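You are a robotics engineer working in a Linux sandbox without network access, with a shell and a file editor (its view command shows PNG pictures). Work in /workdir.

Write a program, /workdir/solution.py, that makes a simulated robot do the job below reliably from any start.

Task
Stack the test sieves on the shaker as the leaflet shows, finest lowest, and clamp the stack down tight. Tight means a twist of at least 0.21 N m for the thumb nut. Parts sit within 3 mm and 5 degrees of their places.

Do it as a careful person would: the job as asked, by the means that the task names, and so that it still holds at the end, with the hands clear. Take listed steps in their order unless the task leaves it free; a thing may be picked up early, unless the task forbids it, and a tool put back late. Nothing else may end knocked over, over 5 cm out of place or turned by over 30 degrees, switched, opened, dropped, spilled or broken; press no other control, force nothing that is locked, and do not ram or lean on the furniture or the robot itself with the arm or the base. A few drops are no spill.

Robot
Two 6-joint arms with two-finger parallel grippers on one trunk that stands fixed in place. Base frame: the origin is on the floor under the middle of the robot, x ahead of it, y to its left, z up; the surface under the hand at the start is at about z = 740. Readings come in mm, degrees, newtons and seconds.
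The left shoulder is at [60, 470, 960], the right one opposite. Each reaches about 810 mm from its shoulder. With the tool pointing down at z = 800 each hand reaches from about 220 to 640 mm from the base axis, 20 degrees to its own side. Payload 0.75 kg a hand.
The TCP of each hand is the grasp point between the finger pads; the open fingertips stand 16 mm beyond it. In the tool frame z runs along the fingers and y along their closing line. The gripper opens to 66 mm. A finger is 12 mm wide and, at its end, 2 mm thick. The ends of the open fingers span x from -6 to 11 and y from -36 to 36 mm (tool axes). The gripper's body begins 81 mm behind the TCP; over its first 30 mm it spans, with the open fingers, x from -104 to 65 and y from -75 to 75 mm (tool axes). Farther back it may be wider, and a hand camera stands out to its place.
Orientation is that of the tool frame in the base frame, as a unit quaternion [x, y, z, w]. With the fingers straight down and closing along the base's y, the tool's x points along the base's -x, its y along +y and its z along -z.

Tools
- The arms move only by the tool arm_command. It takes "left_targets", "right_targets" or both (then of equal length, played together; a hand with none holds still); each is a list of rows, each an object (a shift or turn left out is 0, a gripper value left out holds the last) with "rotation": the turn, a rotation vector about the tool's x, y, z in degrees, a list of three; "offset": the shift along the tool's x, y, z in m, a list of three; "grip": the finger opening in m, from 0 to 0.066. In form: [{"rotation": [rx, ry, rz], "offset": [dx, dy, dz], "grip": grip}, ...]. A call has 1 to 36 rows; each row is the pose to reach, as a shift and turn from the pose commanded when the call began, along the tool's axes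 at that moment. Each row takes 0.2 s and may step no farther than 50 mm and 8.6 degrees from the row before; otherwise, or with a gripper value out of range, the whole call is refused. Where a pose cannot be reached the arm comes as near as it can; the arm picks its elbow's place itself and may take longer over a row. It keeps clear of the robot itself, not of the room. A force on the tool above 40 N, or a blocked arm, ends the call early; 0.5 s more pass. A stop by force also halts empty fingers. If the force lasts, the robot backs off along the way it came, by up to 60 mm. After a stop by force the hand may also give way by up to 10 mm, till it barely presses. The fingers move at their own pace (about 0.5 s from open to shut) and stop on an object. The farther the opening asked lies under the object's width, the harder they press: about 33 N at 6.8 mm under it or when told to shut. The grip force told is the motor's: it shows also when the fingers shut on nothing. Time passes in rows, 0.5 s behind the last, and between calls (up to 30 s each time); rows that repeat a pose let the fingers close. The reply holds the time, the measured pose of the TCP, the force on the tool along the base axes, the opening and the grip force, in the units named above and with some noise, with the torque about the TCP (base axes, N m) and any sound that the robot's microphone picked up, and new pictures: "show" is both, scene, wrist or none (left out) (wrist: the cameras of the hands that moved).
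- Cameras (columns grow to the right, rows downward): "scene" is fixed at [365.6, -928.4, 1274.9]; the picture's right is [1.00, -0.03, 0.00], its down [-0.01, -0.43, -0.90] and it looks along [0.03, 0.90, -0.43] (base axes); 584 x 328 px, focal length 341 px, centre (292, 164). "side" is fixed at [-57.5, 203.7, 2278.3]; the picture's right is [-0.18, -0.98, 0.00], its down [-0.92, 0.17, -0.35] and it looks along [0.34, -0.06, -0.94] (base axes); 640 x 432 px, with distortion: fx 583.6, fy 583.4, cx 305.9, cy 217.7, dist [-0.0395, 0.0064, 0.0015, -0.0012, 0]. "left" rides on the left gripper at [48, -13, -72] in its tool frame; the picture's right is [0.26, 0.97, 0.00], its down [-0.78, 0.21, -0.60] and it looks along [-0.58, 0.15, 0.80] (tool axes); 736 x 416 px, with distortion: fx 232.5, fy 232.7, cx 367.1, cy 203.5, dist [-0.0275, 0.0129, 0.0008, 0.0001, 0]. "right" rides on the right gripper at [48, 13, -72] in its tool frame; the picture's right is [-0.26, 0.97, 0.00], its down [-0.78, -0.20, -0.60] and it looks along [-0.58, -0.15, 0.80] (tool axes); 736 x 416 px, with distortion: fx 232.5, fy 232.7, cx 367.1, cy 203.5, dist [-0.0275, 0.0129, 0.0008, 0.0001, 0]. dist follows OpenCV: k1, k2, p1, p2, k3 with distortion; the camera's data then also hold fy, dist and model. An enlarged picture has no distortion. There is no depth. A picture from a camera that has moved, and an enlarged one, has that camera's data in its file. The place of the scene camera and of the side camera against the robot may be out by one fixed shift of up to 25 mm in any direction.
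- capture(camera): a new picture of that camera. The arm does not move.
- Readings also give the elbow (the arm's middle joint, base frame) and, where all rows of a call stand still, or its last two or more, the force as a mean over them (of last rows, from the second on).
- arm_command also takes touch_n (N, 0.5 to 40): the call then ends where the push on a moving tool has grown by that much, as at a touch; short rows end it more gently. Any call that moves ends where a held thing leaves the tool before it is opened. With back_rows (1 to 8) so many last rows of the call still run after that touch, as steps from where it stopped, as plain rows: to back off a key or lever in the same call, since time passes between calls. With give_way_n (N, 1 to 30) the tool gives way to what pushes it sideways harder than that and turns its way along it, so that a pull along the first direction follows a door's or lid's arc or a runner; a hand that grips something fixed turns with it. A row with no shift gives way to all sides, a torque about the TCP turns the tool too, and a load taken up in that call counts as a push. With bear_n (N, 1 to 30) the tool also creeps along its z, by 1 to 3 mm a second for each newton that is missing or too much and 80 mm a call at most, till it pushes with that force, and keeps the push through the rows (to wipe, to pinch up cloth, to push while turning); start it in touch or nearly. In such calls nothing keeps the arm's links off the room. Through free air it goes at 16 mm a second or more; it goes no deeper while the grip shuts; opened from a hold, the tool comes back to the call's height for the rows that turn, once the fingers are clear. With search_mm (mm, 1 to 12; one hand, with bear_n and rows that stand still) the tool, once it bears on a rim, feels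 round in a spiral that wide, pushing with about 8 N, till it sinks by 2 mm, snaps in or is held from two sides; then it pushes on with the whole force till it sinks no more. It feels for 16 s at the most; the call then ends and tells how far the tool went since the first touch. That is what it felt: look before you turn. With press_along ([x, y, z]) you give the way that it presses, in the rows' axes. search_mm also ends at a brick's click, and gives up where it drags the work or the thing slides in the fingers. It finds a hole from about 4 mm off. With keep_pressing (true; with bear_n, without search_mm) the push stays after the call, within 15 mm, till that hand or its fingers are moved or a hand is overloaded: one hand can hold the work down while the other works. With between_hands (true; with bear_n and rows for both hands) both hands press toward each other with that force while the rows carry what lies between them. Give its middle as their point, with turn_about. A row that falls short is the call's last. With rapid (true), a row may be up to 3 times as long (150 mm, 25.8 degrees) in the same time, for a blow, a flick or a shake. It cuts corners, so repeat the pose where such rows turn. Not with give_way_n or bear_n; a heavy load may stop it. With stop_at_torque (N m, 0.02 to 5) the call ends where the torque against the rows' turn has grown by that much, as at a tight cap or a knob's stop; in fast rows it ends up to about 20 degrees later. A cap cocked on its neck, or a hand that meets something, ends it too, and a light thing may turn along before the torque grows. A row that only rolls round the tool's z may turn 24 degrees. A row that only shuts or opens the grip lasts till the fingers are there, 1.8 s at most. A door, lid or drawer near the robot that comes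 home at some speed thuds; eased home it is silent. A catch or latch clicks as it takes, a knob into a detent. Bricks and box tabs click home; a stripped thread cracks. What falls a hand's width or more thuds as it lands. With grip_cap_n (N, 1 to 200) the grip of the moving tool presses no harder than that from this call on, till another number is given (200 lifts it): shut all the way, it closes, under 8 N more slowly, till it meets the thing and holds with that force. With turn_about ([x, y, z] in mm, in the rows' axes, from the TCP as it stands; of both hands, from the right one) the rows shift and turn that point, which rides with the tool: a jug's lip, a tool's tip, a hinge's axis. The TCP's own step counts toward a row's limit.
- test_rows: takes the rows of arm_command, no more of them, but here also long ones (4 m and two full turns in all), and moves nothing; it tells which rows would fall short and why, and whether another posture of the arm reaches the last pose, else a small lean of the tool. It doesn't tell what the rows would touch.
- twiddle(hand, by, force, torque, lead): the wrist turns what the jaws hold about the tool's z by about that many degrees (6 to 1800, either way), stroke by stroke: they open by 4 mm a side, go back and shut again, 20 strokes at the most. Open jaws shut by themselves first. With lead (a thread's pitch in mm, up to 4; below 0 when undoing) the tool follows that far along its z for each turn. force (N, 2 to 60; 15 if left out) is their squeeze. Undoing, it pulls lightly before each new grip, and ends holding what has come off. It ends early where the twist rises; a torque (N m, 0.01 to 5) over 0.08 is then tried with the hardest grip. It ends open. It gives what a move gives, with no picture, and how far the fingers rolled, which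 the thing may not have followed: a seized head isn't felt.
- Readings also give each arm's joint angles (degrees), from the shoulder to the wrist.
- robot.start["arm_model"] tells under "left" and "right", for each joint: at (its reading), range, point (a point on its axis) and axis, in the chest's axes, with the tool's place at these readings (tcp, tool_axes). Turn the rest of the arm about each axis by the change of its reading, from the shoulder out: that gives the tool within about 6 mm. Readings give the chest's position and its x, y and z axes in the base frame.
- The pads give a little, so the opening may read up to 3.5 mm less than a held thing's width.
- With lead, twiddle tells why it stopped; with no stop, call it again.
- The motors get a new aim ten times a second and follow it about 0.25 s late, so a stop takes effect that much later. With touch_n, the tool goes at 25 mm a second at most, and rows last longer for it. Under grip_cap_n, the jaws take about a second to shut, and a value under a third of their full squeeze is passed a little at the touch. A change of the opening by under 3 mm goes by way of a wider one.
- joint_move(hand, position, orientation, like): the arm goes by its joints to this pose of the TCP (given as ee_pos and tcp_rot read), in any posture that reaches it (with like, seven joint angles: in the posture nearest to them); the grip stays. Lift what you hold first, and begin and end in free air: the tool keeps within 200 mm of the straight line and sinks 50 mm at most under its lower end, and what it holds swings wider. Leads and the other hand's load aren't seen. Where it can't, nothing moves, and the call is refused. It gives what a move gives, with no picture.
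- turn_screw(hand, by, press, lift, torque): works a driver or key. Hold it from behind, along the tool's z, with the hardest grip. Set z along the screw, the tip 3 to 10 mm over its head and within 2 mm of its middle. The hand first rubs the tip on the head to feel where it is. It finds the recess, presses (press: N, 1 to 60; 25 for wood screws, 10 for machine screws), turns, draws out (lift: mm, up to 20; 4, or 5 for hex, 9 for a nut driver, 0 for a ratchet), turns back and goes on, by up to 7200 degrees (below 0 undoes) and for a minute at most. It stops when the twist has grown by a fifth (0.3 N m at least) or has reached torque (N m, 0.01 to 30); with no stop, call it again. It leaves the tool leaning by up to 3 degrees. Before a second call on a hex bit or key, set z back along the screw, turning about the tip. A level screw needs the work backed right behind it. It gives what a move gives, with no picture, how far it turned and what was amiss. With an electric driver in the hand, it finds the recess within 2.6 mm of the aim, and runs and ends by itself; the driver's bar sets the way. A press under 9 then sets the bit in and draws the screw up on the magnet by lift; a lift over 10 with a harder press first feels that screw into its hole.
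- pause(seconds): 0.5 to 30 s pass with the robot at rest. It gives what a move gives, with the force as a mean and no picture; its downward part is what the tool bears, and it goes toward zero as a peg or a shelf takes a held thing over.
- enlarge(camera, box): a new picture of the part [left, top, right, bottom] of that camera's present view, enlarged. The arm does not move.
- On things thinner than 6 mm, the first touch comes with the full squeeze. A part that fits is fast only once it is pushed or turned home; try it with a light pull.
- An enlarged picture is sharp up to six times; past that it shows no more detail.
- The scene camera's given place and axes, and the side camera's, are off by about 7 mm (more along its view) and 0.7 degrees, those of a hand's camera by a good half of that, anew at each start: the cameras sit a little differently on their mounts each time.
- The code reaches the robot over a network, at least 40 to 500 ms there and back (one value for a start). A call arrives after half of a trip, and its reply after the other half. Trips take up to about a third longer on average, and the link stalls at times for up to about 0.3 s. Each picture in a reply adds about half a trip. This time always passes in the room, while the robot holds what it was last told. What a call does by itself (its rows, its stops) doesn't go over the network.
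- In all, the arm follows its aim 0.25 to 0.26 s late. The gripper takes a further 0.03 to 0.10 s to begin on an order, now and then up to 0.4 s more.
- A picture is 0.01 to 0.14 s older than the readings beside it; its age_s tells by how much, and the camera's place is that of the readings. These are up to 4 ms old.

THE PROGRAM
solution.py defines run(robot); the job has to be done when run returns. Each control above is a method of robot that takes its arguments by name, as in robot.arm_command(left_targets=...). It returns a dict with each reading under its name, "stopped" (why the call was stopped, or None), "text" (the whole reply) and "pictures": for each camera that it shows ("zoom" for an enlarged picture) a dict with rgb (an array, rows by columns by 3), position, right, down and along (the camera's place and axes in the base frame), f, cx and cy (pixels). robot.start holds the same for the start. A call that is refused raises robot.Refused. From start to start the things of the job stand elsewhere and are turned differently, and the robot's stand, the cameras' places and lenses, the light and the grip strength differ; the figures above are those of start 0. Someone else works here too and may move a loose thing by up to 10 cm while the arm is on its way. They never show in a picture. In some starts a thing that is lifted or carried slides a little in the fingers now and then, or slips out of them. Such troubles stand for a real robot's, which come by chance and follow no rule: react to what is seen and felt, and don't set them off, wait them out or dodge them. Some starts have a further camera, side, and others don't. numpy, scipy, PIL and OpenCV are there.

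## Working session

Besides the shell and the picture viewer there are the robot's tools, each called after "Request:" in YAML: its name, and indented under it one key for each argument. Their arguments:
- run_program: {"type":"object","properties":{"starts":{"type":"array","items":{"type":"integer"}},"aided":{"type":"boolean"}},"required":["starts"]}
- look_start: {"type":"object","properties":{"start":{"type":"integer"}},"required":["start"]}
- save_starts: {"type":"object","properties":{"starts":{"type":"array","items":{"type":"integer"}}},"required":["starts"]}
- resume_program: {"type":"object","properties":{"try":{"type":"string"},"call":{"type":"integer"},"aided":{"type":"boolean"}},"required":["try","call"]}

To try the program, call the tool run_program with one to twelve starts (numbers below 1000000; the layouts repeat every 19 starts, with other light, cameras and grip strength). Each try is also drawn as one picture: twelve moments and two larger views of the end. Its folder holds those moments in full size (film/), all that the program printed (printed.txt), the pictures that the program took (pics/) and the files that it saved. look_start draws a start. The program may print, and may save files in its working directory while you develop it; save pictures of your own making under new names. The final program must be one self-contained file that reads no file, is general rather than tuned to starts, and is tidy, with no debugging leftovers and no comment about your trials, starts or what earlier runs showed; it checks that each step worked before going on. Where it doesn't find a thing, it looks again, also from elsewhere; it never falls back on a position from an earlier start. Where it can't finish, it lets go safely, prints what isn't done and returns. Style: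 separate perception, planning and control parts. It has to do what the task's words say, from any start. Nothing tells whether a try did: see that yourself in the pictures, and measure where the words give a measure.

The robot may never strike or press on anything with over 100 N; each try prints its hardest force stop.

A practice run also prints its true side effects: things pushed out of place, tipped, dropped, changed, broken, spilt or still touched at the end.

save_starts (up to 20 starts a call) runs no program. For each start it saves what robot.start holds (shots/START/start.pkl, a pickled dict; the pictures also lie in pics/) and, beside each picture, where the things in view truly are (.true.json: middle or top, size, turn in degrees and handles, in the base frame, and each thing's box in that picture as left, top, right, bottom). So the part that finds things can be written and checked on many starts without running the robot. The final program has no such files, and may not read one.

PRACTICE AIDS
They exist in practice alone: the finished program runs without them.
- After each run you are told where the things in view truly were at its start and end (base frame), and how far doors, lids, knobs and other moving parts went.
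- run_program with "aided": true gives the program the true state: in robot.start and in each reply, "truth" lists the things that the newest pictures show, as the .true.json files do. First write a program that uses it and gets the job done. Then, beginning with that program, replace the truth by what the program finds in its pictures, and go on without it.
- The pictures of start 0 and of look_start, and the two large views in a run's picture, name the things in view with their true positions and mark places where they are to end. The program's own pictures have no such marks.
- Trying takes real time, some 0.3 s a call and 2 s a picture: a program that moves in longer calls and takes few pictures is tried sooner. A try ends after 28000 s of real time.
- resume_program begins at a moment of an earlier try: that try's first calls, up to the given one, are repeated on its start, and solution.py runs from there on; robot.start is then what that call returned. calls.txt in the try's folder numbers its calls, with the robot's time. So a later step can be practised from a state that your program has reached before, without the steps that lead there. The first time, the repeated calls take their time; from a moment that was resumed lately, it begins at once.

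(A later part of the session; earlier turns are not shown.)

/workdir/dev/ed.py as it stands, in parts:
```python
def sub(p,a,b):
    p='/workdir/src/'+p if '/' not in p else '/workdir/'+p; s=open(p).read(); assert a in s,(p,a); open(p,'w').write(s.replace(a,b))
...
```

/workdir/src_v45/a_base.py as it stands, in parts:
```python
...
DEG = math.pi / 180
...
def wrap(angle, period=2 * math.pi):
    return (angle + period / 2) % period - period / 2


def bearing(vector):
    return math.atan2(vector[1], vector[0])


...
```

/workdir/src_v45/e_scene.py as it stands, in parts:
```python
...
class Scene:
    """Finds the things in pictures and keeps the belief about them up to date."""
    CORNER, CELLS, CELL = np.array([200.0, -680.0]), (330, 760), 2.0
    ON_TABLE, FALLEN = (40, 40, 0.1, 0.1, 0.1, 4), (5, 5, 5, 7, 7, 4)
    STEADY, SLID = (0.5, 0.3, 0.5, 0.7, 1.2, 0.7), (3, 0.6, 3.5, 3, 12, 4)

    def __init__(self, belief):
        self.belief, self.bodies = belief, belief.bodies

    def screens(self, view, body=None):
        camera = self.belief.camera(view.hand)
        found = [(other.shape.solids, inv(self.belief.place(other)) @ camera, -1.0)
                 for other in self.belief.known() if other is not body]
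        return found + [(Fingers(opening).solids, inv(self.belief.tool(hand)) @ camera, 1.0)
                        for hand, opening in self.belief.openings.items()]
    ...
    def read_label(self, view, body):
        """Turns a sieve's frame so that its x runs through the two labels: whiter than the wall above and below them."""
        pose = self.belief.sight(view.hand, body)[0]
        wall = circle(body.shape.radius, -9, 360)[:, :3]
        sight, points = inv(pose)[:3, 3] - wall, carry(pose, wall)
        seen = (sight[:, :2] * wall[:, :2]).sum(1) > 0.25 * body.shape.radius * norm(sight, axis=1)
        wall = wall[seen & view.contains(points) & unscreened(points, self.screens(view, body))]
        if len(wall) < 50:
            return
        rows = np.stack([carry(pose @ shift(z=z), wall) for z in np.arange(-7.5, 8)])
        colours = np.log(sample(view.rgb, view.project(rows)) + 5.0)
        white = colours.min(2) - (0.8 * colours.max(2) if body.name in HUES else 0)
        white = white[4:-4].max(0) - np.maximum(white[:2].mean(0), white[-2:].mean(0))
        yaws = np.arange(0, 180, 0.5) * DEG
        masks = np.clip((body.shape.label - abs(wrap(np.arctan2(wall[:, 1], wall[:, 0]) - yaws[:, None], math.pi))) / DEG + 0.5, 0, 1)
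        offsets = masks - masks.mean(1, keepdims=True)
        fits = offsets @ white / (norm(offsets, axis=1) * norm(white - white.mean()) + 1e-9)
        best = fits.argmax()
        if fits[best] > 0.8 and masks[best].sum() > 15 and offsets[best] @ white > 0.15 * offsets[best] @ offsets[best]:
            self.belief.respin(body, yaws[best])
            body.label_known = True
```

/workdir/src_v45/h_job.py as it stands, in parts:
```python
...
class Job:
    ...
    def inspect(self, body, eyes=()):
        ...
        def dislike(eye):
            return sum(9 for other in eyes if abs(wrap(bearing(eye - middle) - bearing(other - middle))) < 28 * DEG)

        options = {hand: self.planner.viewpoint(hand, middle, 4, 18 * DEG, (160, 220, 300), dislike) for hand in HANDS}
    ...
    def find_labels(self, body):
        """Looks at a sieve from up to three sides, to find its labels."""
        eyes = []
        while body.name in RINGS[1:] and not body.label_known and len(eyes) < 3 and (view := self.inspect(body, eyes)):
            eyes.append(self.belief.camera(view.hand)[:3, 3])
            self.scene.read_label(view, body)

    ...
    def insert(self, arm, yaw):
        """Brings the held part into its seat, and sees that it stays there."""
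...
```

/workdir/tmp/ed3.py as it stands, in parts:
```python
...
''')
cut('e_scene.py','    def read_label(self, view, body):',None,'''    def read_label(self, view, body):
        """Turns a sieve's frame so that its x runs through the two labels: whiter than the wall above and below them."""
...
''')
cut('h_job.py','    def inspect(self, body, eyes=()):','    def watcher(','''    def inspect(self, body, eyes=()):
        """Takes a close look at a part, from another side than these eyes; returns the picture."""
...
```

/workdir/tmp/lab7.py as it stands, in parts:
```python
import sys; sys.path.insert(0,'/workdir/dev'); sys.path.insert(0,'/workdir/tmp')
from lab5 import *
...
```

```bash
cd /workdir; python - <<'E'
import sys; sys.path.insert(0,'/workdir/dev')
from ed import *
sub('e_scene.py','''        if fits[best] > 0.8 and masks[best].sum() > 15 and offsets[best] @ white > 0.15 * offsets[best] @ offsets[best]:
''','''        found = fits[best], masks[best].sum(), offsets[best] @ white / (offsets[best] @ offsets[best] + 1e-9)
        if np.greater(found, self.LABEL_LEASTS).all(1).any():
''')
sub('e_scene.py','''    STEADY, SLID = (0.5, 0.3, 0.5, 0.7, 1.2, 0.7), (3, 0.6, 3.5, 3, 12, 4)
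''','''    STEADY, SLID = (0.5, 0.3, 0.5, 0.7, 1.2, 0.7), (3, 0.6, 3.5, 3, 12, 4)
    LABEL_LEASTS = (0.8, 15, 0.15), (0.9, 5, 0.25)  # fit, degrees in view, contrast
''')
sub('h_job.py','''            return sum(9 for other in eyes if abs(wrap(bearing(eye - middle) - bearing(other - middle))) < 28 * DEG)
''','''            return sum(max(0, 12 - abs(wrap(bearing(eye - middle) - bearing(other - middle), math.pi)) / (5 * DEG)) for other in eyes)
''')
sub('h_job.py','up to three sides','up to four sides')
sub('h_job.py','len(eyes) < 3','len(eyes) < 4')
E
cat src/a_base.py src/b_models.py src/c_belief.py
```

```text
"""Stacks the test sieves on the shaker and clamps the stack down.

Parts: geometry, models, perception, planning, control and the job itself.
Lengths are in mm, angles in radians, poses are 4 x 4 matrices. A part's frame
lies in the middle of its top face, with z up.
"""
import itertools
import math
from contextlib import contextmanager, suppress

import cv2
import numpy as np
from numpy.linalg import inv, norm
from scipy.ndimage import gaussian_filter1d, maximum_filter
from scipy.optimize import minimize
from scipy.spatial.distance import cdist
from scipy.spatial.transform import Rotation

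DEG = math.pi / 180
TABLE_Z = 740.0
HANDS = ("left", "right")
OTHER = {"left": "right", "right": "left"}


class Trouble(Exception):
    """A step did not work out and may be tried again."""


class Stopped(Trouble):
    """The robot ended a move early."""


# ---------------------------------------------------------------- geometry

def shift(x=0.0, y=0.0, z=0.0):
    pose = np.eye(4)
    pose[:3, 3] = x, y, z
    return pose


def turn_y(angle):
    c, s = math.cos(angle), math.sin(angle)
    return np.array([[c, 0, s, 0], [0, 1, 0, 0], [-s, 0, c, 0], [0, 0, 0, 1.0]])


def turn_z(angle):
    c, s = math.cos(angle), math.sin(angle)
    return np.array([[c, -s, 0, 0], [s, c, 0, 0], [0, 0, 1, 0], [0, 0, 0, 1.0]])


def to_pose(step):
    """The pose given by a shift and a rotation vector."""
    pose = shift(*step[:3])
    pose[:3, :3] = cv2.Rodrigues(np.array(step[3:], float))[0]
    return pose


def to_step(pose):
    return np.r_[pose[:3, 3], Rotation.from_matrix(pose[:3, :3]).as_rotvec()]


def carry(pose, points):
    return points @ pose[:3, :3].T + pose[:3, 3]


def adjoint(pose):
    """Takes a small motion in the axes of pose to the axes that pose is given in."""
    out = np.zeros((6, 6))
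    out[:3, :3] = out[3:, 3:] = pose[:3, :3]
    out[:3, 3:] = np.cross(pose[:3, 3], pose[:3, :3].T).T
    return out


def blend(a, b, share):
    return a @ to_pose(share * to_step(inv(a) @ b))


def wrap(angle, period=2 * math.pi):
    return (angle + period / 2) % period - period / 2


def bearing(vector):
    return math.atan2(vector[1], vector[0])


def heading(pose):
    return bearing(pose[:, 0])


def tilt(pose):
    return math.acos(np.clip(pose[2, 2], -1, 1))


def toward(angle):
    return np.array([math.cos(angle), math.sin(angle), 0])


def upright(x, y, z, yaw=0.0):
    return shift(x, y, z) @ turn_z(yaw)


def tool_down(yaw, lean=0.0):
    """Fingers down. The camera is on the side opposite to yaw; lean lowers that side."""
    return turn_z(yaw) @ turn_y(math.pi - lean)


# Convex solids are arrays of planes: outward normal and offset.

def block(low, high):
    return np.r_[np.c_[np.eye(3), -np.array(high, float)], np.c_[-np.eye(3), low]]


def prism(radius, low, high, y=0.0, sides=20):
    a = np.arange(sides) * 2 * math.pi / sides
    walls = np.c_[np.cos(a), np.sin(a), 0 * a, -radius * math.cos(math.pi / sides) - y * np.sin(a)]
    return np.r_[walls, [[0, 0, 1, -high], [0, 0, -1, low]]]


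def distance_to(solid, points):
    return (points @ solid[:, :3].T + solid[:, 3]).max(1)


def hidden_by(solid, points, eye, margin):
    """Which points the solid, grown by margin, hides from the eye."""
    a = points @ solid[:, :3].T + solid[:, 3] - margin
    b = solid[:, :3] @ eye + solid[:, 3] - margin
    t = a / np.where(abs(a - b) < 1e-9, 1e-9, a - b)
    enter = np.where(a > 0, np.where(b > 0, 2, t), 0).max(1)
    leave = np.where((a <= 0) & (b > 0), t, 1).min(1)
    return enter < leave


# ------------------------------------------------------------------ models
# An edge is an array of rows: a point and the edge's direction there. A part's shape gives its
# edges, its solids and the points that it can rest on (hull), the angle after which it looks the
# same (period, 0 if round), how far a fit of it is trusted (doubt), how it is gripped, how deep it
# sinks into its seat (entry), and how far beyond the seat it is pushed to get how near (pushes).

def circle(radius, z, count, x=0.0, y=0.0):
    a = (np.arange(count) + 0.5) * 2 * math.pi / count
    c, s = np.cos(a), np.sin(a)
    return np.c_[x + radius * c, y + radius * s, z + 0 * a, -s, c, 0 * a]


def line(a, b, count):
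    a, b = np.array(a, float), np.array(b, float)
    share = (np.arange(count)[:, None] + 0.5) / count
    return np.c_[a + share * (b - a), np.tile((b - a) / norm(b - a), (count, 1))]


def outline(half_x, half_y, z, spacing):
    corners = [(half_x, half_y, z), (-half_x, half_y, z), (-half_x, -half_y, z), (half_x, -half_y, z)]
    return np.vstack([line(corners[i - 1], corners[i], max(3, int(math.dist(corners[i - 1], corners[i]) / spacing)))
                      for i in range(4)])


def facing(edge, eye):
    """The part of an anticlockwise edge whose wall faces the eye."""
    sight = eye - edge[:, :3]
    return edge[sight[:, 0] * edge[:, 4] - sight[:, 1] * edge[:, 3] > 0.05 * norm(sight, axis=1)]


def seen_into(edge, eye, radius):
    """The part of a sunken edge that shows through the round opening at z = 0."""
    share = -edge[:, 2:3] / (eye[2] - edge[:, 2:3])
    return edge[norm(edge[:, :2] + share * (eye[:2] - edge[:, :2]), axis=1) < radius]


def not_behind(solids, edge, eye):
    for solid in solids:
        edge = edge[~hidden_by(solid, edge[:, :3], eye, -0.5)]
    return edge


def flanks(radius, low, high, count, eye, y=0.0):
    """The two outlines of an upright cylinder."""
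    reach = math.hypot(eye[0], eye[1] - y)
    if reach < radius + 0.25 * abs(eye[2] - high):
        return np.zeros((0, 6))
    a = math.atan2(eye[1] - y, eye[0]) + np.array([-1, 1]) * math.acos(radius / reach)
    return np.vstack([line((u, v, low), (u, v, high), count)
                      for u, v in zip(radius * np.cos(a), y + radius * np.sin(a))])


def chamfered(radius, size, count, eye, outward=1):
    """The top edge of a wall, outside (1) or inside (-1), where its chamfer shows."""
    low, high = circle(radius, -size, count), circle(radius - outward * size, 0, count)
    normal = np.c_[outward * low[:, :2] / radius, np.ones(count)]
    return np.where((((eye - low[:, :3]) * normal).sum(1) > 0)[:, None], low, high)


class Sieve:
    radius, bore, pitch, height = 38.5, 36.0, 18.0, 24.0
    floor, chamfer, label = (32.8, -16.0), 0.45, 22 * DEG
    period, doubt = 0.0, 0.15
    solids = [prism(radius, -pitch, 0)]
    stencil = np.r_[circle(radius, 0, 120), circle(bore, 0, 120)]
    hull = np.r_[circle(35.5, -height, 40), circle(radius, -pitch, 40), circle(radius, -9, 30), circle(radius, 0, 30),
                 circle(22, floor[1], 16), circle(9, floor[1], 6)][:, :3]
    pinch, width, opening, entry = (37.25, 0, -6.0), 2.5, 20.0, 6.0
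    settling, pushes = (1, 1, 2, 2.5, 2.5, 1), ((1, 1.6), (1.5, 2.6))
    twists, leans = (-math.pi / 2, math.pi / 2), (0, 7, 14, 21, 28, 35, 42, 48, -10, -20, -35, -45)

    def edges(self, eye):
        return np.vstack([chamfered(self.radius, self.chamfer, 64, eye), chamfered(self.bore, self.chamfer, 64, eye, -1),
                          seen_into(circle(*self.floor, 40), eye, self.bore - 0.7),
                          facing(circle(self.radius, -self.pitch, 48), eye),
                          flanks(self.radius, -self.pitch + 2, -2, 4, eye)])


class Pan(Sieve):
    floor, chamfer = (36.0, -14.5), 0.3


class Cover:
    radius, knob, pitch, height = 38.5, 12.0, 21.0, 27.0
    disc = -18.0
    period, doubt = 0.0, 0.2
    solids = [prism(radius, -pitch, disc), prism(knob, disc, 0)]
    stencil = np.r_[circle(radius, disc, 240)]
    hull = np.r_[circle(35.5, -height, 40), circle(radius, disc, 40), circle(22, -height, 16), circle(9, -height, 6)][:, :3]
    pinch, width, opening, entry = (0, 0, -8.0), 24.0, 44.0, 6.0
    settling, pushes = Sieve.settling, Sieve.pushes
    twists, leans = (0,), (0, 8, 16, 24, 30, 36, 42)

    def edges(self, eye):
        return np.vstack([not_behind(self.solids[1:], circle(self.radius, self.disc, 72), eye), circle(self.knob, 0, 36),
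                          facing(circle(self.radius, -self.pitch, 48), eye),
                          facing(circle(self.knob, self.disc, 24), eye),
                          flanks(self.knob, self.disc + 1, -1, 7, eye)])


class Yoke:
    radius, half_width, height, pitch, span, hole = 95.0, 12.0, 14.0, 14.0, 78.0, 4.9
    period, doubt = math.pi, 0.2
    solids = [block((-radius, -half_width, -height), (radius, half_width, 0))]
    stencil = np.r_[outline(radius, half_width, 0, 3), outline(radius, half_width, 0, 0.7)[:34],
                    -outline(radius, half_width, 0, 0.7)[:34]]
    hull = outline(radius, half_width, -height, 6)[:, :3]
    pinch, width, opening, entry = (0, 0, -5.5), 24.0, 44.0, 26.0
    settling, pushes = Sieve.settling, ((-3, 6.5), (-3, 8))
    twists, leans = (0,), (0, 8, 16, 24, 30, 35, -24, -32, -40, -46)

    def edges(self, eye):
        near, far = (0, -self.height) if eye[2] > -self.height / 2 else (-self.height, 0)
        return np.vstack([outline(self.radius, self.half_width, near, 3.5),
                          facing(outline(self.radius, self.half_width, far, 6), eye),
                          circle(self.hole, near, 16, self.span), circle(self.hole, near, 16, -self.span)])


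class Nut:
    radius, height, wheel, hole, lead = 16.0, 18.0, 12.0, 4.3, 1.25
    period, doubt = 0.0, 0.2
    solids = [prism(radius, -wheel, 0), prism(8.5, -height, -wheel)]
    stencil = np.r_[circle(radius - 0.5, 0, 60), circle(hole, 0, 16)]
    hull = np.r_[circle(8, -height, 10), circle(radius, -wheel, 20), circle(radius, 0, 20)][:, :3]
    pinch, width, opening, entry = (0, 0, -6.0), 32.0, 50.0, 4.5
    settling, pushes = (0.5, 0.5, 1.5, 3, 3, 1), Sieve.pushes
    twists, leans = (0,), (0, 8, 16, 24, 30, 36, 42, 47, -24, -32, -40)

    def edges(self, eye):
        return np.vstack([chamfered(self.radius, 1.05, 48, eye), circle(self.hole, 0, 24),
                          facing(circle(self.radius, -self.wheel, 36), eye),
                          flanks(self.radius + 0.25, 1 - self.wheel, -2, 6, eye)])


class Shaker:
    """Its frame lies in the middle of the deck."""
    radius, height, deck = 110.0, 45.5, (49.5, 94.6)
    ring, span, post, shoulder, stud, tip = 6.5, 78.0, 7.5, 172.0, 4.0, 198.0
    period, doubt = math.pi, 0.25
    solids = [block((-72, -107, -height), (72, 107, -2)),
              prism(post, 0, shoulder, span, 10), prism(post, 0, shoulder, -span, 10),
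              prism(stud, shoulder, tip, span, 10), prism(stud, shoulder, tip, -span, 10),
              block((-12, -135, -height), (12, 135, -37))]
    stencil = np.r_[outline(*deck, 0, 3), circle(36, ring, 60), circle(40, ring, 60)]

    def edges(self, eye):
        flat = np.r_[outline(*self.deck, 0, 7), circle(36, self.ring, 32), circle(40, self.ring, 32)]
        found = [not_behind(self.solids[1:], flat, eye)]
        for y in (-self.span, self.span):
            found += [flanks(self.post, 6, self.shoulder - 2, 22, eye, y), circle(self.post - 0.2, self.shoulder, 14, 0, y),
                      flanks(self.stud - 0.3, self.shoulder + 4, self.tip - 2, 6, eye, y)]
        return np.vstack(found)


class Stud:
    """The threaded end of one of the shaker's posts, in the shaker's frame."""
    radius, period, doubt = 40.0, math.pi, 0.15

    def __init__(self, y):
        self.y = y

    def edges(self, eye):
        return flanks(Shaker.stud - 0.3, Shaker.shoulder + 2, Shaker.tip - 1.5, 36, eye, self.y)


class Fingers:
    """The two fingers in the tool frame."""
    tip, near, far, thickness = 14.0, 8.2, -1.7, 2.09
    pinch = shift((near + far) / 2, 0, tip - 5)
    radius, period, doubt = 33.0, 2 * math.pi, 0.1

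    def __init__(self, opening):
        self.half = opening / 2 - 0.08
        self.solids = []
        for side in (-1, 1):
            planes = np.array([[0, 0, 1, -self.tip], [0, 0, -1, -81], [0, -side, 0, self.half],
                               [0, side, 0.47, -self.half - self.thickness - 0.47 * self.tip],
                               [1, 0, 0.23, -self.near - 0.23 * self.tip], [-1, 0, 0.38, self.far - 0.38 * self.tip]])
            self.solids.append(planes / norm(planes[:, :3], axis=1)[:, None])

    def edges(self, eye):
        found = []
        for side in (-1, 1):
            near, far = np.array([[self.near, side * self.half, self.tip], [self.far, side * self.half, self.tip]])
            ridge = near + (0, side * self.thickness, 0)
            outer, inner = np.array([[0.203, side * 0.442, -1], [-0.351, side * 0.099, -1]])
            found += [line(near - (1, 0, 0), far + (1, 0, 0), 8), line(ridge + 1.5 * outer, ridge + 38 * outer, 20),
                      line(far + 1.5 * inner, far + 42 * inner, 20)]
        return np.vstack(found)


class Hook:
    """A wide, shallow grip on a far ring: one finger goes into it, and draws it to the other.

    Its frame lies at that finger, aside from the ring's middle.
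    """
    aside, swerve = 24.0, 20
    pinch, opening = (34.0, 0, -1.5), 66.0
    twists, leans = Sieve.twists, range(-48, 49, 8)


class Rake:
    """The yoke, gripped near one end and swung down between the fingers, so that it lengthens them."""
    pinch, opening, light_grip = (-66.0, 0, -6.5), Yoke.opening, 4
    twists, leans = (0,), (-16, -8, 0, 8, 16, 24, 32)
    tip, slack = np.array([Yoke.radius, 0, -Yoke.height]), 10.0
    raised, raised_lean = 60 * DEG, 33 * DEG

    @classmethod
    def stood(cls, pose, angle):
        """The yoke's pose when it is raised about its tip by this angle."""
        return pose @ shift(*cls.tip) @ turn_y(angle) @ shift(*-cls.tip)

    @classmethod
    def arc(cls, tool, pose, angle, lean):
        """The tool's poses while it raises the yoke from pose by this angle, and itself leans by so much more."""
        pinch = (inv(pose) @ tool @ Fingers.pinch)[:3, 3]
        return [shift(*carry(cls.stood(pose, share * angle), pinch) - carry(pose, pinch))
                @ tool @ Fingers.pinch @ turn_y(-share * lean) @ inv(Fingers.pinch) for share in np.linspace(0, 1, 13)]

    @classmethod
    def behind(cls, part, course, pitch, skew):
        """The yoke's pose for drawing a round part along course: its tip is just off the table, its underside faces the part."""
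        pose = turn_z(course + math.pi) @ turn_y(pitch) @ turn_z(skew)
        brim = part.pose[:3, 3] - part.shape.radius * toward(course) + (0, 0, part.shape.stencil[0, 2])
        rise = TABLE_Z + 3 + Yoke.half_width * abs(pose[2, 1])
        face = cls.tip + ((brim[2] - rise) / pose[2, 0], 0, 0)
        return shift(*brim - cls.slack * toward(course) - carry(pose, face)) @ pose


class Chain:
    """Kinematics of one arm: waist, shoulder, elbow, forearm roll, wrist pitch and hand roll."""
    LOW = np.array([-120, -80, 12, -120, 8, -171]) * DEG
    HIGH = np.array([120, 81, 150, 120, 124, 171]) * DEG
    SIGN = np.array([-1, 1, 1, -1, 1, -1])

    def __init__(self, model, chest):
        points = np.array(model["point"])
        self.shoulder = points[1] + chest
        self.upper, self.fore = math.dist(points[1], points[3]), math.dist(points[3], points[5])
        self.hand = math.dist(points[5], model["tcp"])

    def frames(self, q):
        """The frame behind each joint, and the tool's."""
        out = [shift(*self.shoulder) @ turn_z(-q[0])]
        for link in (turn_y(q[1]), shift(z=self.upper) @ turn_y(q[2]), shift(z=self.fore) @ turn_z(-q[3]),
                     turn_y(q[4]), turn_z(-q[5]), shift(z=self.hand)):
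            out.append(out[-1] @ link)
        return np.array(out)

    def tool(self, q):
        return self.frames(q)[-1]

    def bones(self, q):
        """Points along the forearm and the hand."""
        elbow, wrist, tool = self.frames(q)[[2, 3, 6], :3, 3]
        return np.r_[np.linspace(elbow, wrist, 7), np.linspace(wrist, tool, 5)[1:]]

    def twists(self, frames):
        """How each joint moves the tool, one column a joint."""
        axes = frames[range(6), :3, [2, 1, 1, 2, 1, 2]] * self.SIGN[:, None]
        return np.c_[np.cross(frames[:6, :3, 3], axes), axes].T

    def joints(self, pose):
        """The elbow-up posture for a pose; out of reach, the arm is stretched toward it."""
        x, y, z = pose[:3, 3] - self.hand * pose[:3, 2] - self.shoulder
        cosine = (x * x + y * y + z * z - self.upper ** 2 - self.fore ** 2) / (2 * self.upper * self.fore)
        elbow = math.acos(max(-1, min(1, cosine)))
        waist = -math.atan2(y, x)
        shoulder = math.atan2(math.hypot(x, y), z) - math.atan2(self.fore * math.sin(elbow),
                                                                self.upper + self.fore * math.cos(elbow))
        r = (turn_z(-waist) @ turn_y(shoulder + elbow))[:3, :3].T @ pose[:3, :3]
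        return np.array([waist, shoulder, elbow, -math.atan2(r[1, 2], r[0, 2]),
                         math.acos(max(-1, min(1, r[2, 2]))), -math.atan2(r[2, 1], -r[2, 0])])

    def too_far(self, pose):
        return norm(pose[:3, 3] - self.hand * pose[:3, 2] - self.shoulder) > self.upper + self.fore + 20

    def room(self, q, stretch=0.0):
        """The angle left to the nearest limit, if the shoulder went farther down by stretch."""
        return min((q - self.LOW).min(), (self.HIGH + (0, stretch, 0, 0, 0, 0) - q).min())


# -------------------------------------------------------------- perception

class Body:
    """A thing on the table (holder None, pose in the base frame) or in a hand (pose in its tool frame).

    A part that left the hand by mishap may lie anyhow: fell is the pose that it fell from, and
    sightings are the places where it has seemed to lie since.
    """

    def __init__(self, name, shape, slot):
        self.name, self.shape, self.slot = name, shape, slot
        self.pose = self.holder = self.fell = None
        self.placed = self.label_known = False
        self.quality, self.sightings, self.misses = 0.0, [], []

    def unseat(self):
        """The part is to be taken up from its place again."""
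        if self.placed:
            self.placed, self.fell = False, self.pose

    def lose(self, fell):
        self.pose = self.holder = None
        self.fell = fell

    def miss(self):
        """The part is not where it was thought to be. Missed twice, it may lie askew at the first place."""
        self.unseat()
        self.misses.append(self.pose)
        self.lose(self.misses[0] if self.fell is None and len(self.misses) > 1 else self.fell)


class Belief:
    """One Kalman filter over the poses of all things and the errors of both arms.

    An arm's true pose differs from its readings by an offset, a scale and a sag of the joints, by
    the place of its base, and by a drift that is only the same at nearby poses.
    """
    OFFSET, SCALE, SAG, BASE, DRIFT, MOUNT = (slice(6 * i, 6 * i + 6) for i in range(6))
    SPREAD = np.r_[np.array([1.5, 1.5, 1.5, 3, 3, 3]) * DEG, [0.008] * 6, np.array([0, 1, 1, 1, 1, 0]) * 0.4 * DEG / 300,
                   [6, 6, 6], [0.5 * DEG] * 3, [0.8] * 3, [0.22 * DEG] * 3, [3, 3, 5], [0.6 * DEG] * 3]
    MID_POSTURE = np.array([0, 40, 70, 0, 70, 0]) * DEG

    def __init__(self, chains, mounts, shapes):
        self.chains, self.mounts = chains, mounts
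        size = len(self.SPREAD)
        self.slots = {hand: np.arange(size) + size * i for i, hand in enumerate(HANDS)}
        self.errors = {hand: np.zeros(size) for hand in HANDS}
        self.postures, self.openings = {}, {}
        self.bodies = {name: Body(name, shape, np.arange(6) + 2 * size + 6 * i)
                       for i, (name, shape) in enumerate(shapes.items())}
        self.cov = np.diag(np.r_[self.SPREAD, self.SPREAD, np.zeros(6 * len(shapes))] ** 2)

    def known(self):
        return [body for body in self.bodies.values() if body.pose is not None]

    def _tool(self, hand, q):
        chain, error = self.chains[hand], self.errors[hand]
        frames = chain.frames(q)
        twists = chain.twists(frames)
        lever = twists[2] + np.cross(twists[3:].T, carry(frames[-1], np.array([0, 0, -110.0])))[:, 2]
        away = q - self.MID_POSTURE
        about = shift(*chain.shoulder)
        pose = (about @ to_pose(error[self.BASE]) @ inv(about)
                @ chain.tool(q + error[self.OFFSET] + error[self.SCALE] * away + error[self.SAG] * lever))
        return pose @ to_pose(error[self.DRIFT]), np.c_[twists, twists * away, twists * lever,
                                                        adjoint(about), adjoint(pose), np.zeros((6, 6))]

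    def tool(self, hand, q=None):
        """Where the tool truly is, now or in the posture q."""
        return self._tool(hand, self.postures[hand] if q is None else q)[0]

    def mount(self, hand):
        return self.mounts[hand] @ to_pose(self.errors[hand][self.MOUNT])

    def camera(self, hand):
        return self.tool(hand) @ self.mount(hand)

    def place(self, body):
        return body.pose if body.holder is None else self.tool(body.holder) @ body.pose

    def posture_for(self, hand, goal, rounds=4):
        """The posture to be read when the tool truly is at goal."""
        chain, read = self.chains[hand], goal
        for _ in range(rounds):
            q = chain.joints(read)
            read = chain.tool(q) @ inv(self.tool(hand, q)) @ goal
        return chain.joints(read)

    def moved(self, hand, q):
        if hand in self.postures:
            step = to_step(inv(self.chains[hand].tool(self.postures[hand])) @ self.chains[hand].tool(q))
            keep = math.exp(-norm(step[:3]) / 200 - norm(step[3:]) / (45 * DEG))
            rows = self.slots[hand][self.DRIFT]
            self.errors[hand][self.DRIFT] *= keep
            self.cov[rows] *= keep
            self.cov[:, rows] *= keep
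            self.cov[rows, rows] += (1 - keep ** 2) * self.SPREAD[self.DRIFT] ** 2
        self.postures[hand] = q

    def assume(self, body, pose, spread, holder=None):
        """Forgets what was known of a body's pose.

        The spread, in mm and degrees along its axes, is relative to the holder or else to the shaker.
        """
        body.pose, body.holder = pose, holder
        self.cov[body.slot] = self.cov[:, body.slot] = 0
        shaker = self.bodies["shaker"]
        if holder is None and body is not shaker:
            follow = adjoint(inv(pose) @ shaker.pose)
            self.cov[body.slot] = follow @ self.cov[shaker.slot]
            self.cov[:, body.slot] = self.cov[:, shaker.slot] @ follow.T
        self.loosen(body, spread)

    def loosen(self, body, spread, about=None):
        """Lets a body move by this spread, along its own axes or those of the frame about."""
        motion = np.eye(6) if about is None else adjoint(inv(body.pose) @ about)
        motion = motion * spread * [1, 1, 1, DEG, DEG, DEG]
        self.cov[np.ix_(body.slot, body.slot)] += motion @ motion.T

    def respin(self, body, angle):
        """Turns the frame of a round body about its axis."""
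        body.pose = body.pose @ turn_z(angle)
        change = adjoint(turn_z(-angle))
        self.cov[body.slot] = change @ self.cov[body.slot]
        self.cov[:, body.slot] = self.cov[:, body.slot] @ change.T

    def sight(self, hand, body):
        """A body's pose in a hand's camera, and how it depends on the state."""
        tool, by_arm = self._tool(hand, self.postures[hand])
        camera, place = tool @ self.mount(hand), self.place(body)
        motion = np.zeros((6, len(self.cov)))
        motion[:, self.slots[hand]] -= by_arm
        motion[:, self.slots[hand][self.MOUNT]] -= adjoint(camera)
        if body.holder:
            motion[:, self.slots[body.holder]] += self._tool(body.holder, self.postures[body.holder])[1]
        if body.slot is not None:
            motion[:, body.slot] += adjoint(place)
        return inv(camera) @ place, adjoint(inv(place)) @ motion

    def absorb(self, hand, body, match):
        """Updates the state with a match of the body's edges in that hand's picture."""
        by_size = np.r_[(inv(match.pose)[:3, 3] - match.middle) / match.shape.radius, 0, 0, 0]
        doubt = match.shape.doubt * np.c_[adjoint(shift(*match.middle)) * [1, 1, 1, DEG, DEG, DEG], by_size]
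        soften = inv(4 * np.eye(6) + match.information @ doubt @ doubt.T)
        information, pull = soften @ match.information, soften @ match.pull
        total = np.zeros(len(self.cov))
        for _ in range(3):
            pose, motion = self.sight(hand, body)
            gain = self.cov @ motion.T @ inv(np.eye(6) + information @ motion @ self.cov @ motion.T)
            change = gain @ (pull - information @ (to_step(inv(match.pose) @ pose) - motion @ total)) - total
            total += change
            for side in HANDS:
                self.errors[side] += change[self.slots[side]]
            for other in self.known():
                other.pose = other.pose @ to_pose(change[other.slot])
        self.cov -= gain @ information @ motion @ self.cov
        self.cov = (self.cov + self.cov.T) / 2
```

```bash
cd /workdir; cat src/d_vision.py src/g_control.py
```

```text
class View:
    """A picture from a hand's camera. Points are given in the camera's frame."""

    def __init__(self, hand, picture, opening):
        self.hand, self.rgb, self.opening = hand, np.asarray(picture["rgb"]), opening
        self.size = np.array(self.rgb.shape[1::-1])
        self.focal = np.array([picture["f"], picture.get("fy", picture["f"])])
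        self.centre = np.array([picture["cx"], picture["cy"]]) - 0.5
        self.dist = picture.get("dist", np.zeros(5))
        self.tone = 16 * np.sqrt(self.rgb.astype(np.float32) + 8)
        self.fields = {}

    def project(self, points):
        flat = np.clip(points[..., :2] / np.maximum(points[..., 2:], 1e-3), -3, 3)
        x, y = flat[..., 0], flat[..., 1]
        k1, k2, p1, p2, k3 = self.dist
        r = x * x + y * y
        scale = 1 + r * (k1 + r * (k2 + r * k3))
        return self.centre + self.focal * np.stack([x * scale + 2 * p1 * x * y + p2 * (r + 2 * x * x),
                                                    y * scale + 2 * p2 * x * y + p1 * (r + 2 * y * y)], -1)

    def contains(self, points, border=4):
        pixels = self.project(points)
        return ((pixels > border) & (pixels < self.size - 1 - border)).all(-1) & (points[..., 2] > 10)

    def field(self, blur):
        if blur not in self.fields:
            self.fields[blur] = cv2.GaussianBlur(edge_field(self.tone), (0, 0), blur)
        return self.fields[blur]

    def nearest_edges(self, pixels, normals, spread):
        """For each pixel, the offset along its normal to the likeliest edge, and that edge's weight."""
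        width = int(2.5 * spread) + 1
        across = pixels[:, None] + np.arange(-width - 4, width + 5)[:, None] * normals[:, None]
        along = (normals[:, ::-1] * (1, -1))[:, None]
        profile = sum(sample(self.tone, across + k * along) for k in range(-2, 3)) / 5
        slope = norm(gaussian_filter1d(profile, 0.9, axis=1, order=1), axis=-1)[:, 3:-3]
        before, here, after = slope[:, :-2], slope[:, 1:-1], slope[:, 2:]
        peak = (here >= before) & (here > after) & (here > 1.2)
        offset = np.arange(-width, width + 1) + peak * (before - after) / (2 * np.minimum(before - 2 * here + after, -1e-6))
        weight = peak * here / (here + 4) * np.exp(-0.5 * (offset / spread) ** 2)
        best = np.arange(len(pixels)), weight.argmax(1)
        return offset[best], weight[best]


def sample(image, pixels):
    return cv2.remap(image, pixels.astype(np.float32), None, cv2.INTER_LINEAR, borderMode=cv2.BORDER_REPLICATE)


def edge_field(tone):
    """Edge strength, from 0 to 1, as a vector at twice the angle of the edge's normal."""
    smooth = cv2.GaussianBlur(tone, (0, 0), 0.8)
    gx, gy = cv2.Sobel(smooth, -1, 1, 0) / 8, cv2.Sobel(smooth, -1, 0, 1) / 8
    field = np.dstack([(gx * gx - gy * gy).sum(2), (2 * gx * gy).sum(2)])
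    slope = np.sqrt(norm(field, axis=2, keepdims=True))
    return field / (slope * (slope + 5) + 1e-6)


def doubled(normals):
    return np.c_[normals[:, 0] ** 2 - normals[:, 1] ** 2, 2 * normals[:, 0] * normals[:, 1]]


def extent(pixels):
    """The share of these pixels that lie apart. An outline seen edge-on shrinks to a line, which fits any edge."""
    return len(np.unique(np.rint(pixels / 3) @ (1, 1000))) / len(pixels)


class Match:
    """A shape laid over a picture, and moved until its edges lie on the picture's."""
    DRAWS = np.random.default_rng(0).standard_normal((4000, 6))

    def __init__(self, view, shape, expected, cov, screens):
        self.view, self.shape, self.screens = view, shape, screens
        self.expected, self.cov = expected, cov + np.diag([1e-4] * 3 + [1e-8] * 3)
        self.pose, self.score, self.support, self.share = expected, -np.inf, 0.0, 0.0
        self.information, self.pull = np.zeros((6, 6)), np.zeros(6)
        edges = self._visible(expected)
        if len(edges) < 12:
            return
        self.extent = extent(view.project(carry(expected, edges[:, :3])))
        best = self._search(expected, edges, None)
        for _ in range(3):
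            if best[2] > 0.97:
                break
            again = self._search(best[0], edges, 5.0)
            if again[1] < best[1] + 0.01:
                break
            best = again
        self.pose = best[0]
        edges = self._visible(self.pose)
        if len(edges) >= 12:
            self.middle = edges[:, :3].mean(0)
            self.pose, self.score, self.support, self.information, self.pull = self._refine(self.pose, edges, (1.5, 1.2, 1.2))

    def _visible(self, pose):
        edges = self.shape.edges(inv(pose)[:3, 3])
        points = carry(pose, edges[:, :3])
        shown = self.view.contains(points)
        shown[shown] = unscreened(points[shown], self.screens)
        self.share = shown.sum() / max(len(shown), 1)
        return edges[shown]

    def _linearise(self, pose, edges):
        """Pixels, edge normals, and the pixels' motion with the pose."""
        points = carry(pose, edges[:, :3])
        pixels = self.view.project(points)
        by_shift = np.stack([self.view.project(points + 0.01 * axis) - pixels for axis in pose[:3, :3].T], -1) / 0.01
        motion = np.concatenate([by_shift, np.cross(edges[:, None, :3], by_shift)], -1)
        if not self.shape.period:
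            motion[..., 5] = 0
        normals = (by_shift @ edges[:, 3:, None])[:, ::-1, 0] * (1, -1)
        return pixels, normals / (norm(normals, axis=1, keepdims=True) + 1e-9), motion

    def _search(self, pose, edges, within):
        """Draws poses round this one, at most some pixels away, and refines those that best fit the blurred edges."""
        pixels, normals, motion = self._linearise(pose, edges[::1 + len(edges) // 110])
        metric = np.einsum("nij,nik->jk", motion, motion) / len(pixels)
        cov = inv(inv(self.cov) + metric / within ** 2 * 2) if within else self.cov
        spread = math.sqrt(np.trace(metric @ cov) / 2)
        draws = self.DRAWS[:int(min(4000, 300 + 200 * spread))]
        steps = 1.2 * draws @ np.linalg.cholesky(cov).T
        moves = np.einsum("nij,mj->mni", motion, steps)
        blur = float(np.clip(round(spread / 5), 1, 6))
        fits = (sample(self.view.field(blur), pixels + moves) * doubled(normals)).sum(2).mean(1)
        fits *= np.exp(-0.008 * (draws ** 2).sum(1))
        starts = [pose]
        for _ in range(int(min(6, 2 * spread))):
            best = fits.argmax()
            starts.append(pose @ to_pose(steps[best]))
            fits[norm(moves - moves[best], axis=2).mean(1) < 1.5 * blur] = -np.inf
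        spreads = np.linspace(1 + 1.3 * blur, 1.2, 4)
        return max((self._refine(start, edges, spreads) for start in starts), key=lambda result: result[1])

    def _refine(self, pose, edges, spreads):
        prior = inv(self.cov)
        for spread in spreads:
            pixels, normals, motion = self._linearise(pose, edges)
            rows = np.einsum("ni,nij->nj", normals, motion)
            offsets, weights = self.view.nearest_edges(pixels, normals, spread)
            away, step = to_step(inv(self.expected) @ pose), np.zeros(6)
            for _ in range(3):
                trust = weights / (1 + ((offsets - rows @ step) / max(0.6, spread / 2.5)) ** 2)
                information, pull = rows.T @ (rows * trust[:, None]), rows.T @ (trust * offsets)
                step = np.linalg.solve(information + prior, pull - prior @ away)
            pose = pose @ to_pose(step)
        score = weights.mean() * min(1, 1.3 * extent(pixels) / self.extent) - 0.002 * (away + step) @ prior @ (away + step)
        return pose, score, (weights > 0.2).mean(), information, pull - information @ step


def unscreened(points, screens):
    """Which points no screen hides. A screen: solids, their frame's view of the camera, and a margin."""
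    free = np.ones(len(points), bool)
    for solids, camera, margin in screens:
        local = carry(camera, points)
        for solid in solids:
            free &= ~hidden_by(solid, local, camera[:3, 3], margin)
    return free


# ----------------------------------------------------------------- control

def read_tool(reply, hand):
    pose = shift(*reply[hand + "_ee_pos"])
    pose[:3, :3] = Rotation.from_quat(reply[hand + "_tcp_rot"]).as_matrix()
    return pose


def read_camera(picture):
    pose = shift(*picture["position"])
    pose[:3, :3] = Rotation.from_matrix(np.c_[picture["right"], picture["down"], picture["along"]]).as_matrix()
    return pose


class Arm:
    """Drives one arm.

    plan is the posture it should be in, aim the one that the motors are told, q the one it is in. Each
    joint trails its aim by a sag under load and by its friction, on the side that it last turned to.
    """

    def __init__(self, robot, hand, belief):
        self.robot, self.hand, self.belief, self.chain = robot, hand, belief, belief.chains[hand]
        self.load, self.shut = None, False
        self.read(robot.start)
        self.forget_aim()

    def read(self, reply):
        self.opening, self.angles = reply[self.hand + "_gripper_width"], list(reply[self.hand + "_joint angles"])
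        self.belief.openings[self.hand] = self.opening
        self.wrench = np.r_[reply[self.hand + "_wrist_force"], reply[self.hand + "_ft_torque"]]
        self.stand_at(read_tool(reply, self.hand))

    def stand_at(self, pose):
        self.q = self.chain.joints(pose)
        self.belief.moved(self.hand, self.q)

    def tool(self):
        return self.belief.tool(self.hand)

    def lag(self, q):
        on_elbow = 0.49 * math.sin(q[1] + q[2]) + 0.08 * math.sin(q[1] + q[2] + q[4])
        on_shoulder = on_elbow + 0.73 * math.sin(q[1])
        sag = np.array([0, -1.28 * on_shoulder, -1.25 * on_elbow, 0, -0.07, 0])
        friction = np.array([0.25, 0.87 * max(on_shoulder, 0.3), 1.05 * on_elbow, 0.2, 0.15, 0.33])
        return (sag + self.sides * friction) * DEG

    def forget_aim(self):
        self.plan, self.aim, self.sides, self.aim_known = self.q, self.q, np.zeros(6), False

    def reset_aim(self):
        """Rows count from an aim that is not told; a move to an absolute pose makes it known."""
        self.plan = self.q
        self.glide(self.q + self.lag(self.q))

    def glide(self, aim):
        """One short move by the joints, which ends more exactly than rows do."""
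        pose = self.chain.tool(aim)
        try:
            reply = self.robot.joint_move(hand=self.hand, position=pose[:3, 3].tolist(),
                                          orientation=Rotation.from_matrix(pose[:3, :3]).as_quat().tolist(),
                                          like=self.angles)
        except self.robot.Refused:
            return self.play([aim])
        self.aim, self.aim_known = aim, True
        self.take(reply)

    def take(self, reply):
        self.read(reply)
        if reply["stopped"] or "out of reach" in reply["text"]:
            self.forget_aim()
            raise Stopped(f"the {self.hand} arm stopped: {reply['stopped'] or 'out of reach'}")

    def play(self, aims, grip=None, **options):
        """Takes the aim through these postures, a row each."""
        queue, rows = list(aims), []
        self.shut = self.shut if grip is None else grip == 0
        start = last = self.chain.tool(self.aim)
        previous = self.aim
        while queue:
            pose = self.chain.tool(queue[0])
            step, total = to_step(inv(last) @ pose), to_step(inv(start) @ pose)
            if norm(step[:3]) > 48 or norm(step[3:]) > 8.3 * DEG:
                queue.insert(0, (previous + queue[0]) / 2)
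                continue
            rows.append({"offset": (total[:3] / 1000).tolist(), "rotation": (total[3:] / DEG).tolist()})
            if grip is not None:
                rows[-1]["grip"] = grip / 1000
            previous, last = queue.pop(0), pose
            if not queue or len(rows) == 36 or norm(total[3:]) > 150 * DEG:
                reply = self.robot.arm_command(**{self.hand + "_targets": rows}, **options)
                self.aim, start, rows = previous, last, []
                self.take(reply)

    def grip(self, opening, **options):
        self.play([self.aim], opening, **options)

    def spaced(self, path, stride, swing):
        """Postures along a path from the planned one, one a row, eased in and out."""
        path = np.array([self.plan, *path])
        fine = np.vstack([path[:1]] + [np.linspace(a, b, 2 + int(abs(b - a).max() / (2 * DEG)))[1:]
                                       for a, b in zip(path, path[1:])])
        tools = [self.chain.tool(q) for q in fine]
        steps = np.array([to_step(inv(a) @ b) for a, b in zip(tools, tools[1:])])
        time = np.r_[0, np.cumsum(np.maximum(norm(steps[:, :3], axis=1) / stride, norm(steps[:, 3:], axis=1) / swing) + 1e-9)]
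        count = math.ceil(time[-1] + 1) if time[-1] > 0.5 else 1
        speed = np.minimum(1, np.minimum(np.arange(count) + 1, count - np.arange(count)) / 2)
        marks = np.cumsum(speed) / speed.sum() * time[-1]
        return np.array([np.interp(marks, time, column) for column in fine.T]).T

    def follow(self, path, stride=32.0, swing=7 * DEG, grip=None, **options):
        """Follows postures, leading each joint by its lag."""
        aims, turned = [], self.plan
        for self.plan in self.spaced(path, stride, swing):
            going = abs(self.plan - turned) > 0.06 * DEG
            self.sides = np.where(going, np.sign(self.plan - turned), self.sides)
            turned = np.where(going, self.plan, turned)
            aims.append(self.plan + self.lag(self.plan))
        self.play(aims, grip, **options)

    def lift(self, height):
        self.slide(np.array([0, 0, height]), 12.0)

    def sink(self, depth):
        """Goes straight down: the waist is given no lead, so that it stays put, and shoulder and elbow keep theirs."""
        q = self.chain.joints(shift(z=-depth) @ self.chain.tool(self.plan))
        self.sides = np.r_[0, self.sides[1:3], self.sides_for(q)[3:]]
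        self.plan = q
        self.glide(q + self.lag(q))

    def slide(self, way, stride):
        """Goes straight by this way from the planned pose."""
        pose = self.belief.tool(self.hand, self.plan)
        self.follow([self.belief.posture_for(self.hand, shift(*share * way) @ pose)
                     for share in np.linspace(0, 1, 2 + int(norm(way) / 6))[1:]], stride)

    def feel_down(self):
        """Feels round on what the load stands on until it sinks into its hole, if there is one near."""
        self.read(self.robot.arm_command(**{self.hand + "_targets": [{}] * 2}, bear_n=5, search_mm=2.5,
                                         press_along=(-self.tool()[2, :3]).tolist()))
        self.forget_aim()
        self.reset_aim()

    def sides_for(self, q):
        return np.where(abs(q - self.plan) > 0.06 * DEG, np.sign(q - self.plan), self.sides)

    def step_to(self, q):
        self.sides, self.plan = self.sides_for(q), q
        self.glide(q + self.lag(q))

    def miss(self, goal, spot):
        """The shift of a spot that rides with the tool, and the turn, that are left to the goal; base axes."""
        tool = self.tool()
        return np.r_[carry(goal, spot) - carry(tool, spot), to_step(goal @ inv(tool))[3:]]

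    def dock(self, goal, spot, angle):
        """Corrects what is left to the goal; turns smaller than angle are let be.

        The arm backs off and comes down again with every joint turning the same way each time, so
        that friction leaves the same lag each time.
        """
        miss, centre = self.miss(goal, spot), carry(self.tool(), spot)
        miss[3:] *= norm(miss[3:]) > angle
        miss[:3] *= 1 - 0.4 * np.exp(-(miss[:3] / 1.2) ** 2)
        true = shift(*centre) @ to_pose(miss) @ shift(*-centre) @ self.belief.tool(self.hand, self.plan)
        end = self.belief.posture_for(self.hand, true)
        pose = self.chain.tool(end)
        back = self.chain.joints(shift(z=8) @ pose)
        back[:3] = np.minimum(back, end - 0.5 * DEG)[:3]
        wrist = self.chain.frames(back)[3, :3, 3] - self.chain.frames(end)[3, :3, 3]
        self.step_to(self.chain.joints(shift(*wrist) @ pose))
        self.step_to(end)

    def near(self, goal, spot, across, height, angle):
        miss = self.miss(goal, spot)
        return norm(miss[:2]) < across and abs(miss[2]) < height and norm(miss[3:]) < angle

    def settle(self, goal, spot, across, height, angle, tries=5):
        for _ in range(tries):
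            if self.near(goal, spot, across, height, angle):
                return True
            self.dock(goal, spot, 0.85 * angle)
        return self.near(goal, spot, across, height, angle)


class Eyes:
    """Takes pictures with the hands' cameras."""
    AHEAD = (160, 0, 576, 235)

    def __init__(self, robot, arms):
        self.robot, self.arms = robot, arms
        self.lenses = {hand: View(hand, robot.start["pictures"][hand], arms[hand].opening) for hand in HANDS}

    def picture(self, hand, box=None):
        arm = self.arms[hand]
        if box is None:
            picture = self.robot.capture(camera=hand)["pictures"][hand]
        else:
            picture = self.robot.enlarge(camera=hand, box=[int(round(edge)) for edge in box])["pictures"]["zoom"]
        arm.stand_at(read_camera(picture) @ inv(arm.belief.mounts[hand]))
        return View(hand, picture, arm.opening)

    def on(self, hand, *bodies):
        """An enlarged picture that takes in these bodies."""
        lens, belief = self.lenses[hand], self.arms[hand].belief
        points = np.vstack([carry(belief.sight(hand, body)[0], body.shape.stencil[:, :3] - (0, 0, depth))
                            for body in bodies for depth in (0, body.shape.height)])
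        pixels = np.clip(lens.project(points), 0, lens.size)
        low, high = pixels.min(0) - 16, pixels.max(0) + 16
        least = points[:, 2].min() / lens.focal[0]
        size = lens.size * np.clip(((high - low) / lens.size).max(), min(0.25 / least, 0.6), 1)
        corner = np.clip((low + high - size) / 2, 0, lens.size - size)
        return self.picture(hand, [*corner, *(corner + size)] if size[0] < 0.9 * lens.size[0] else None)
```

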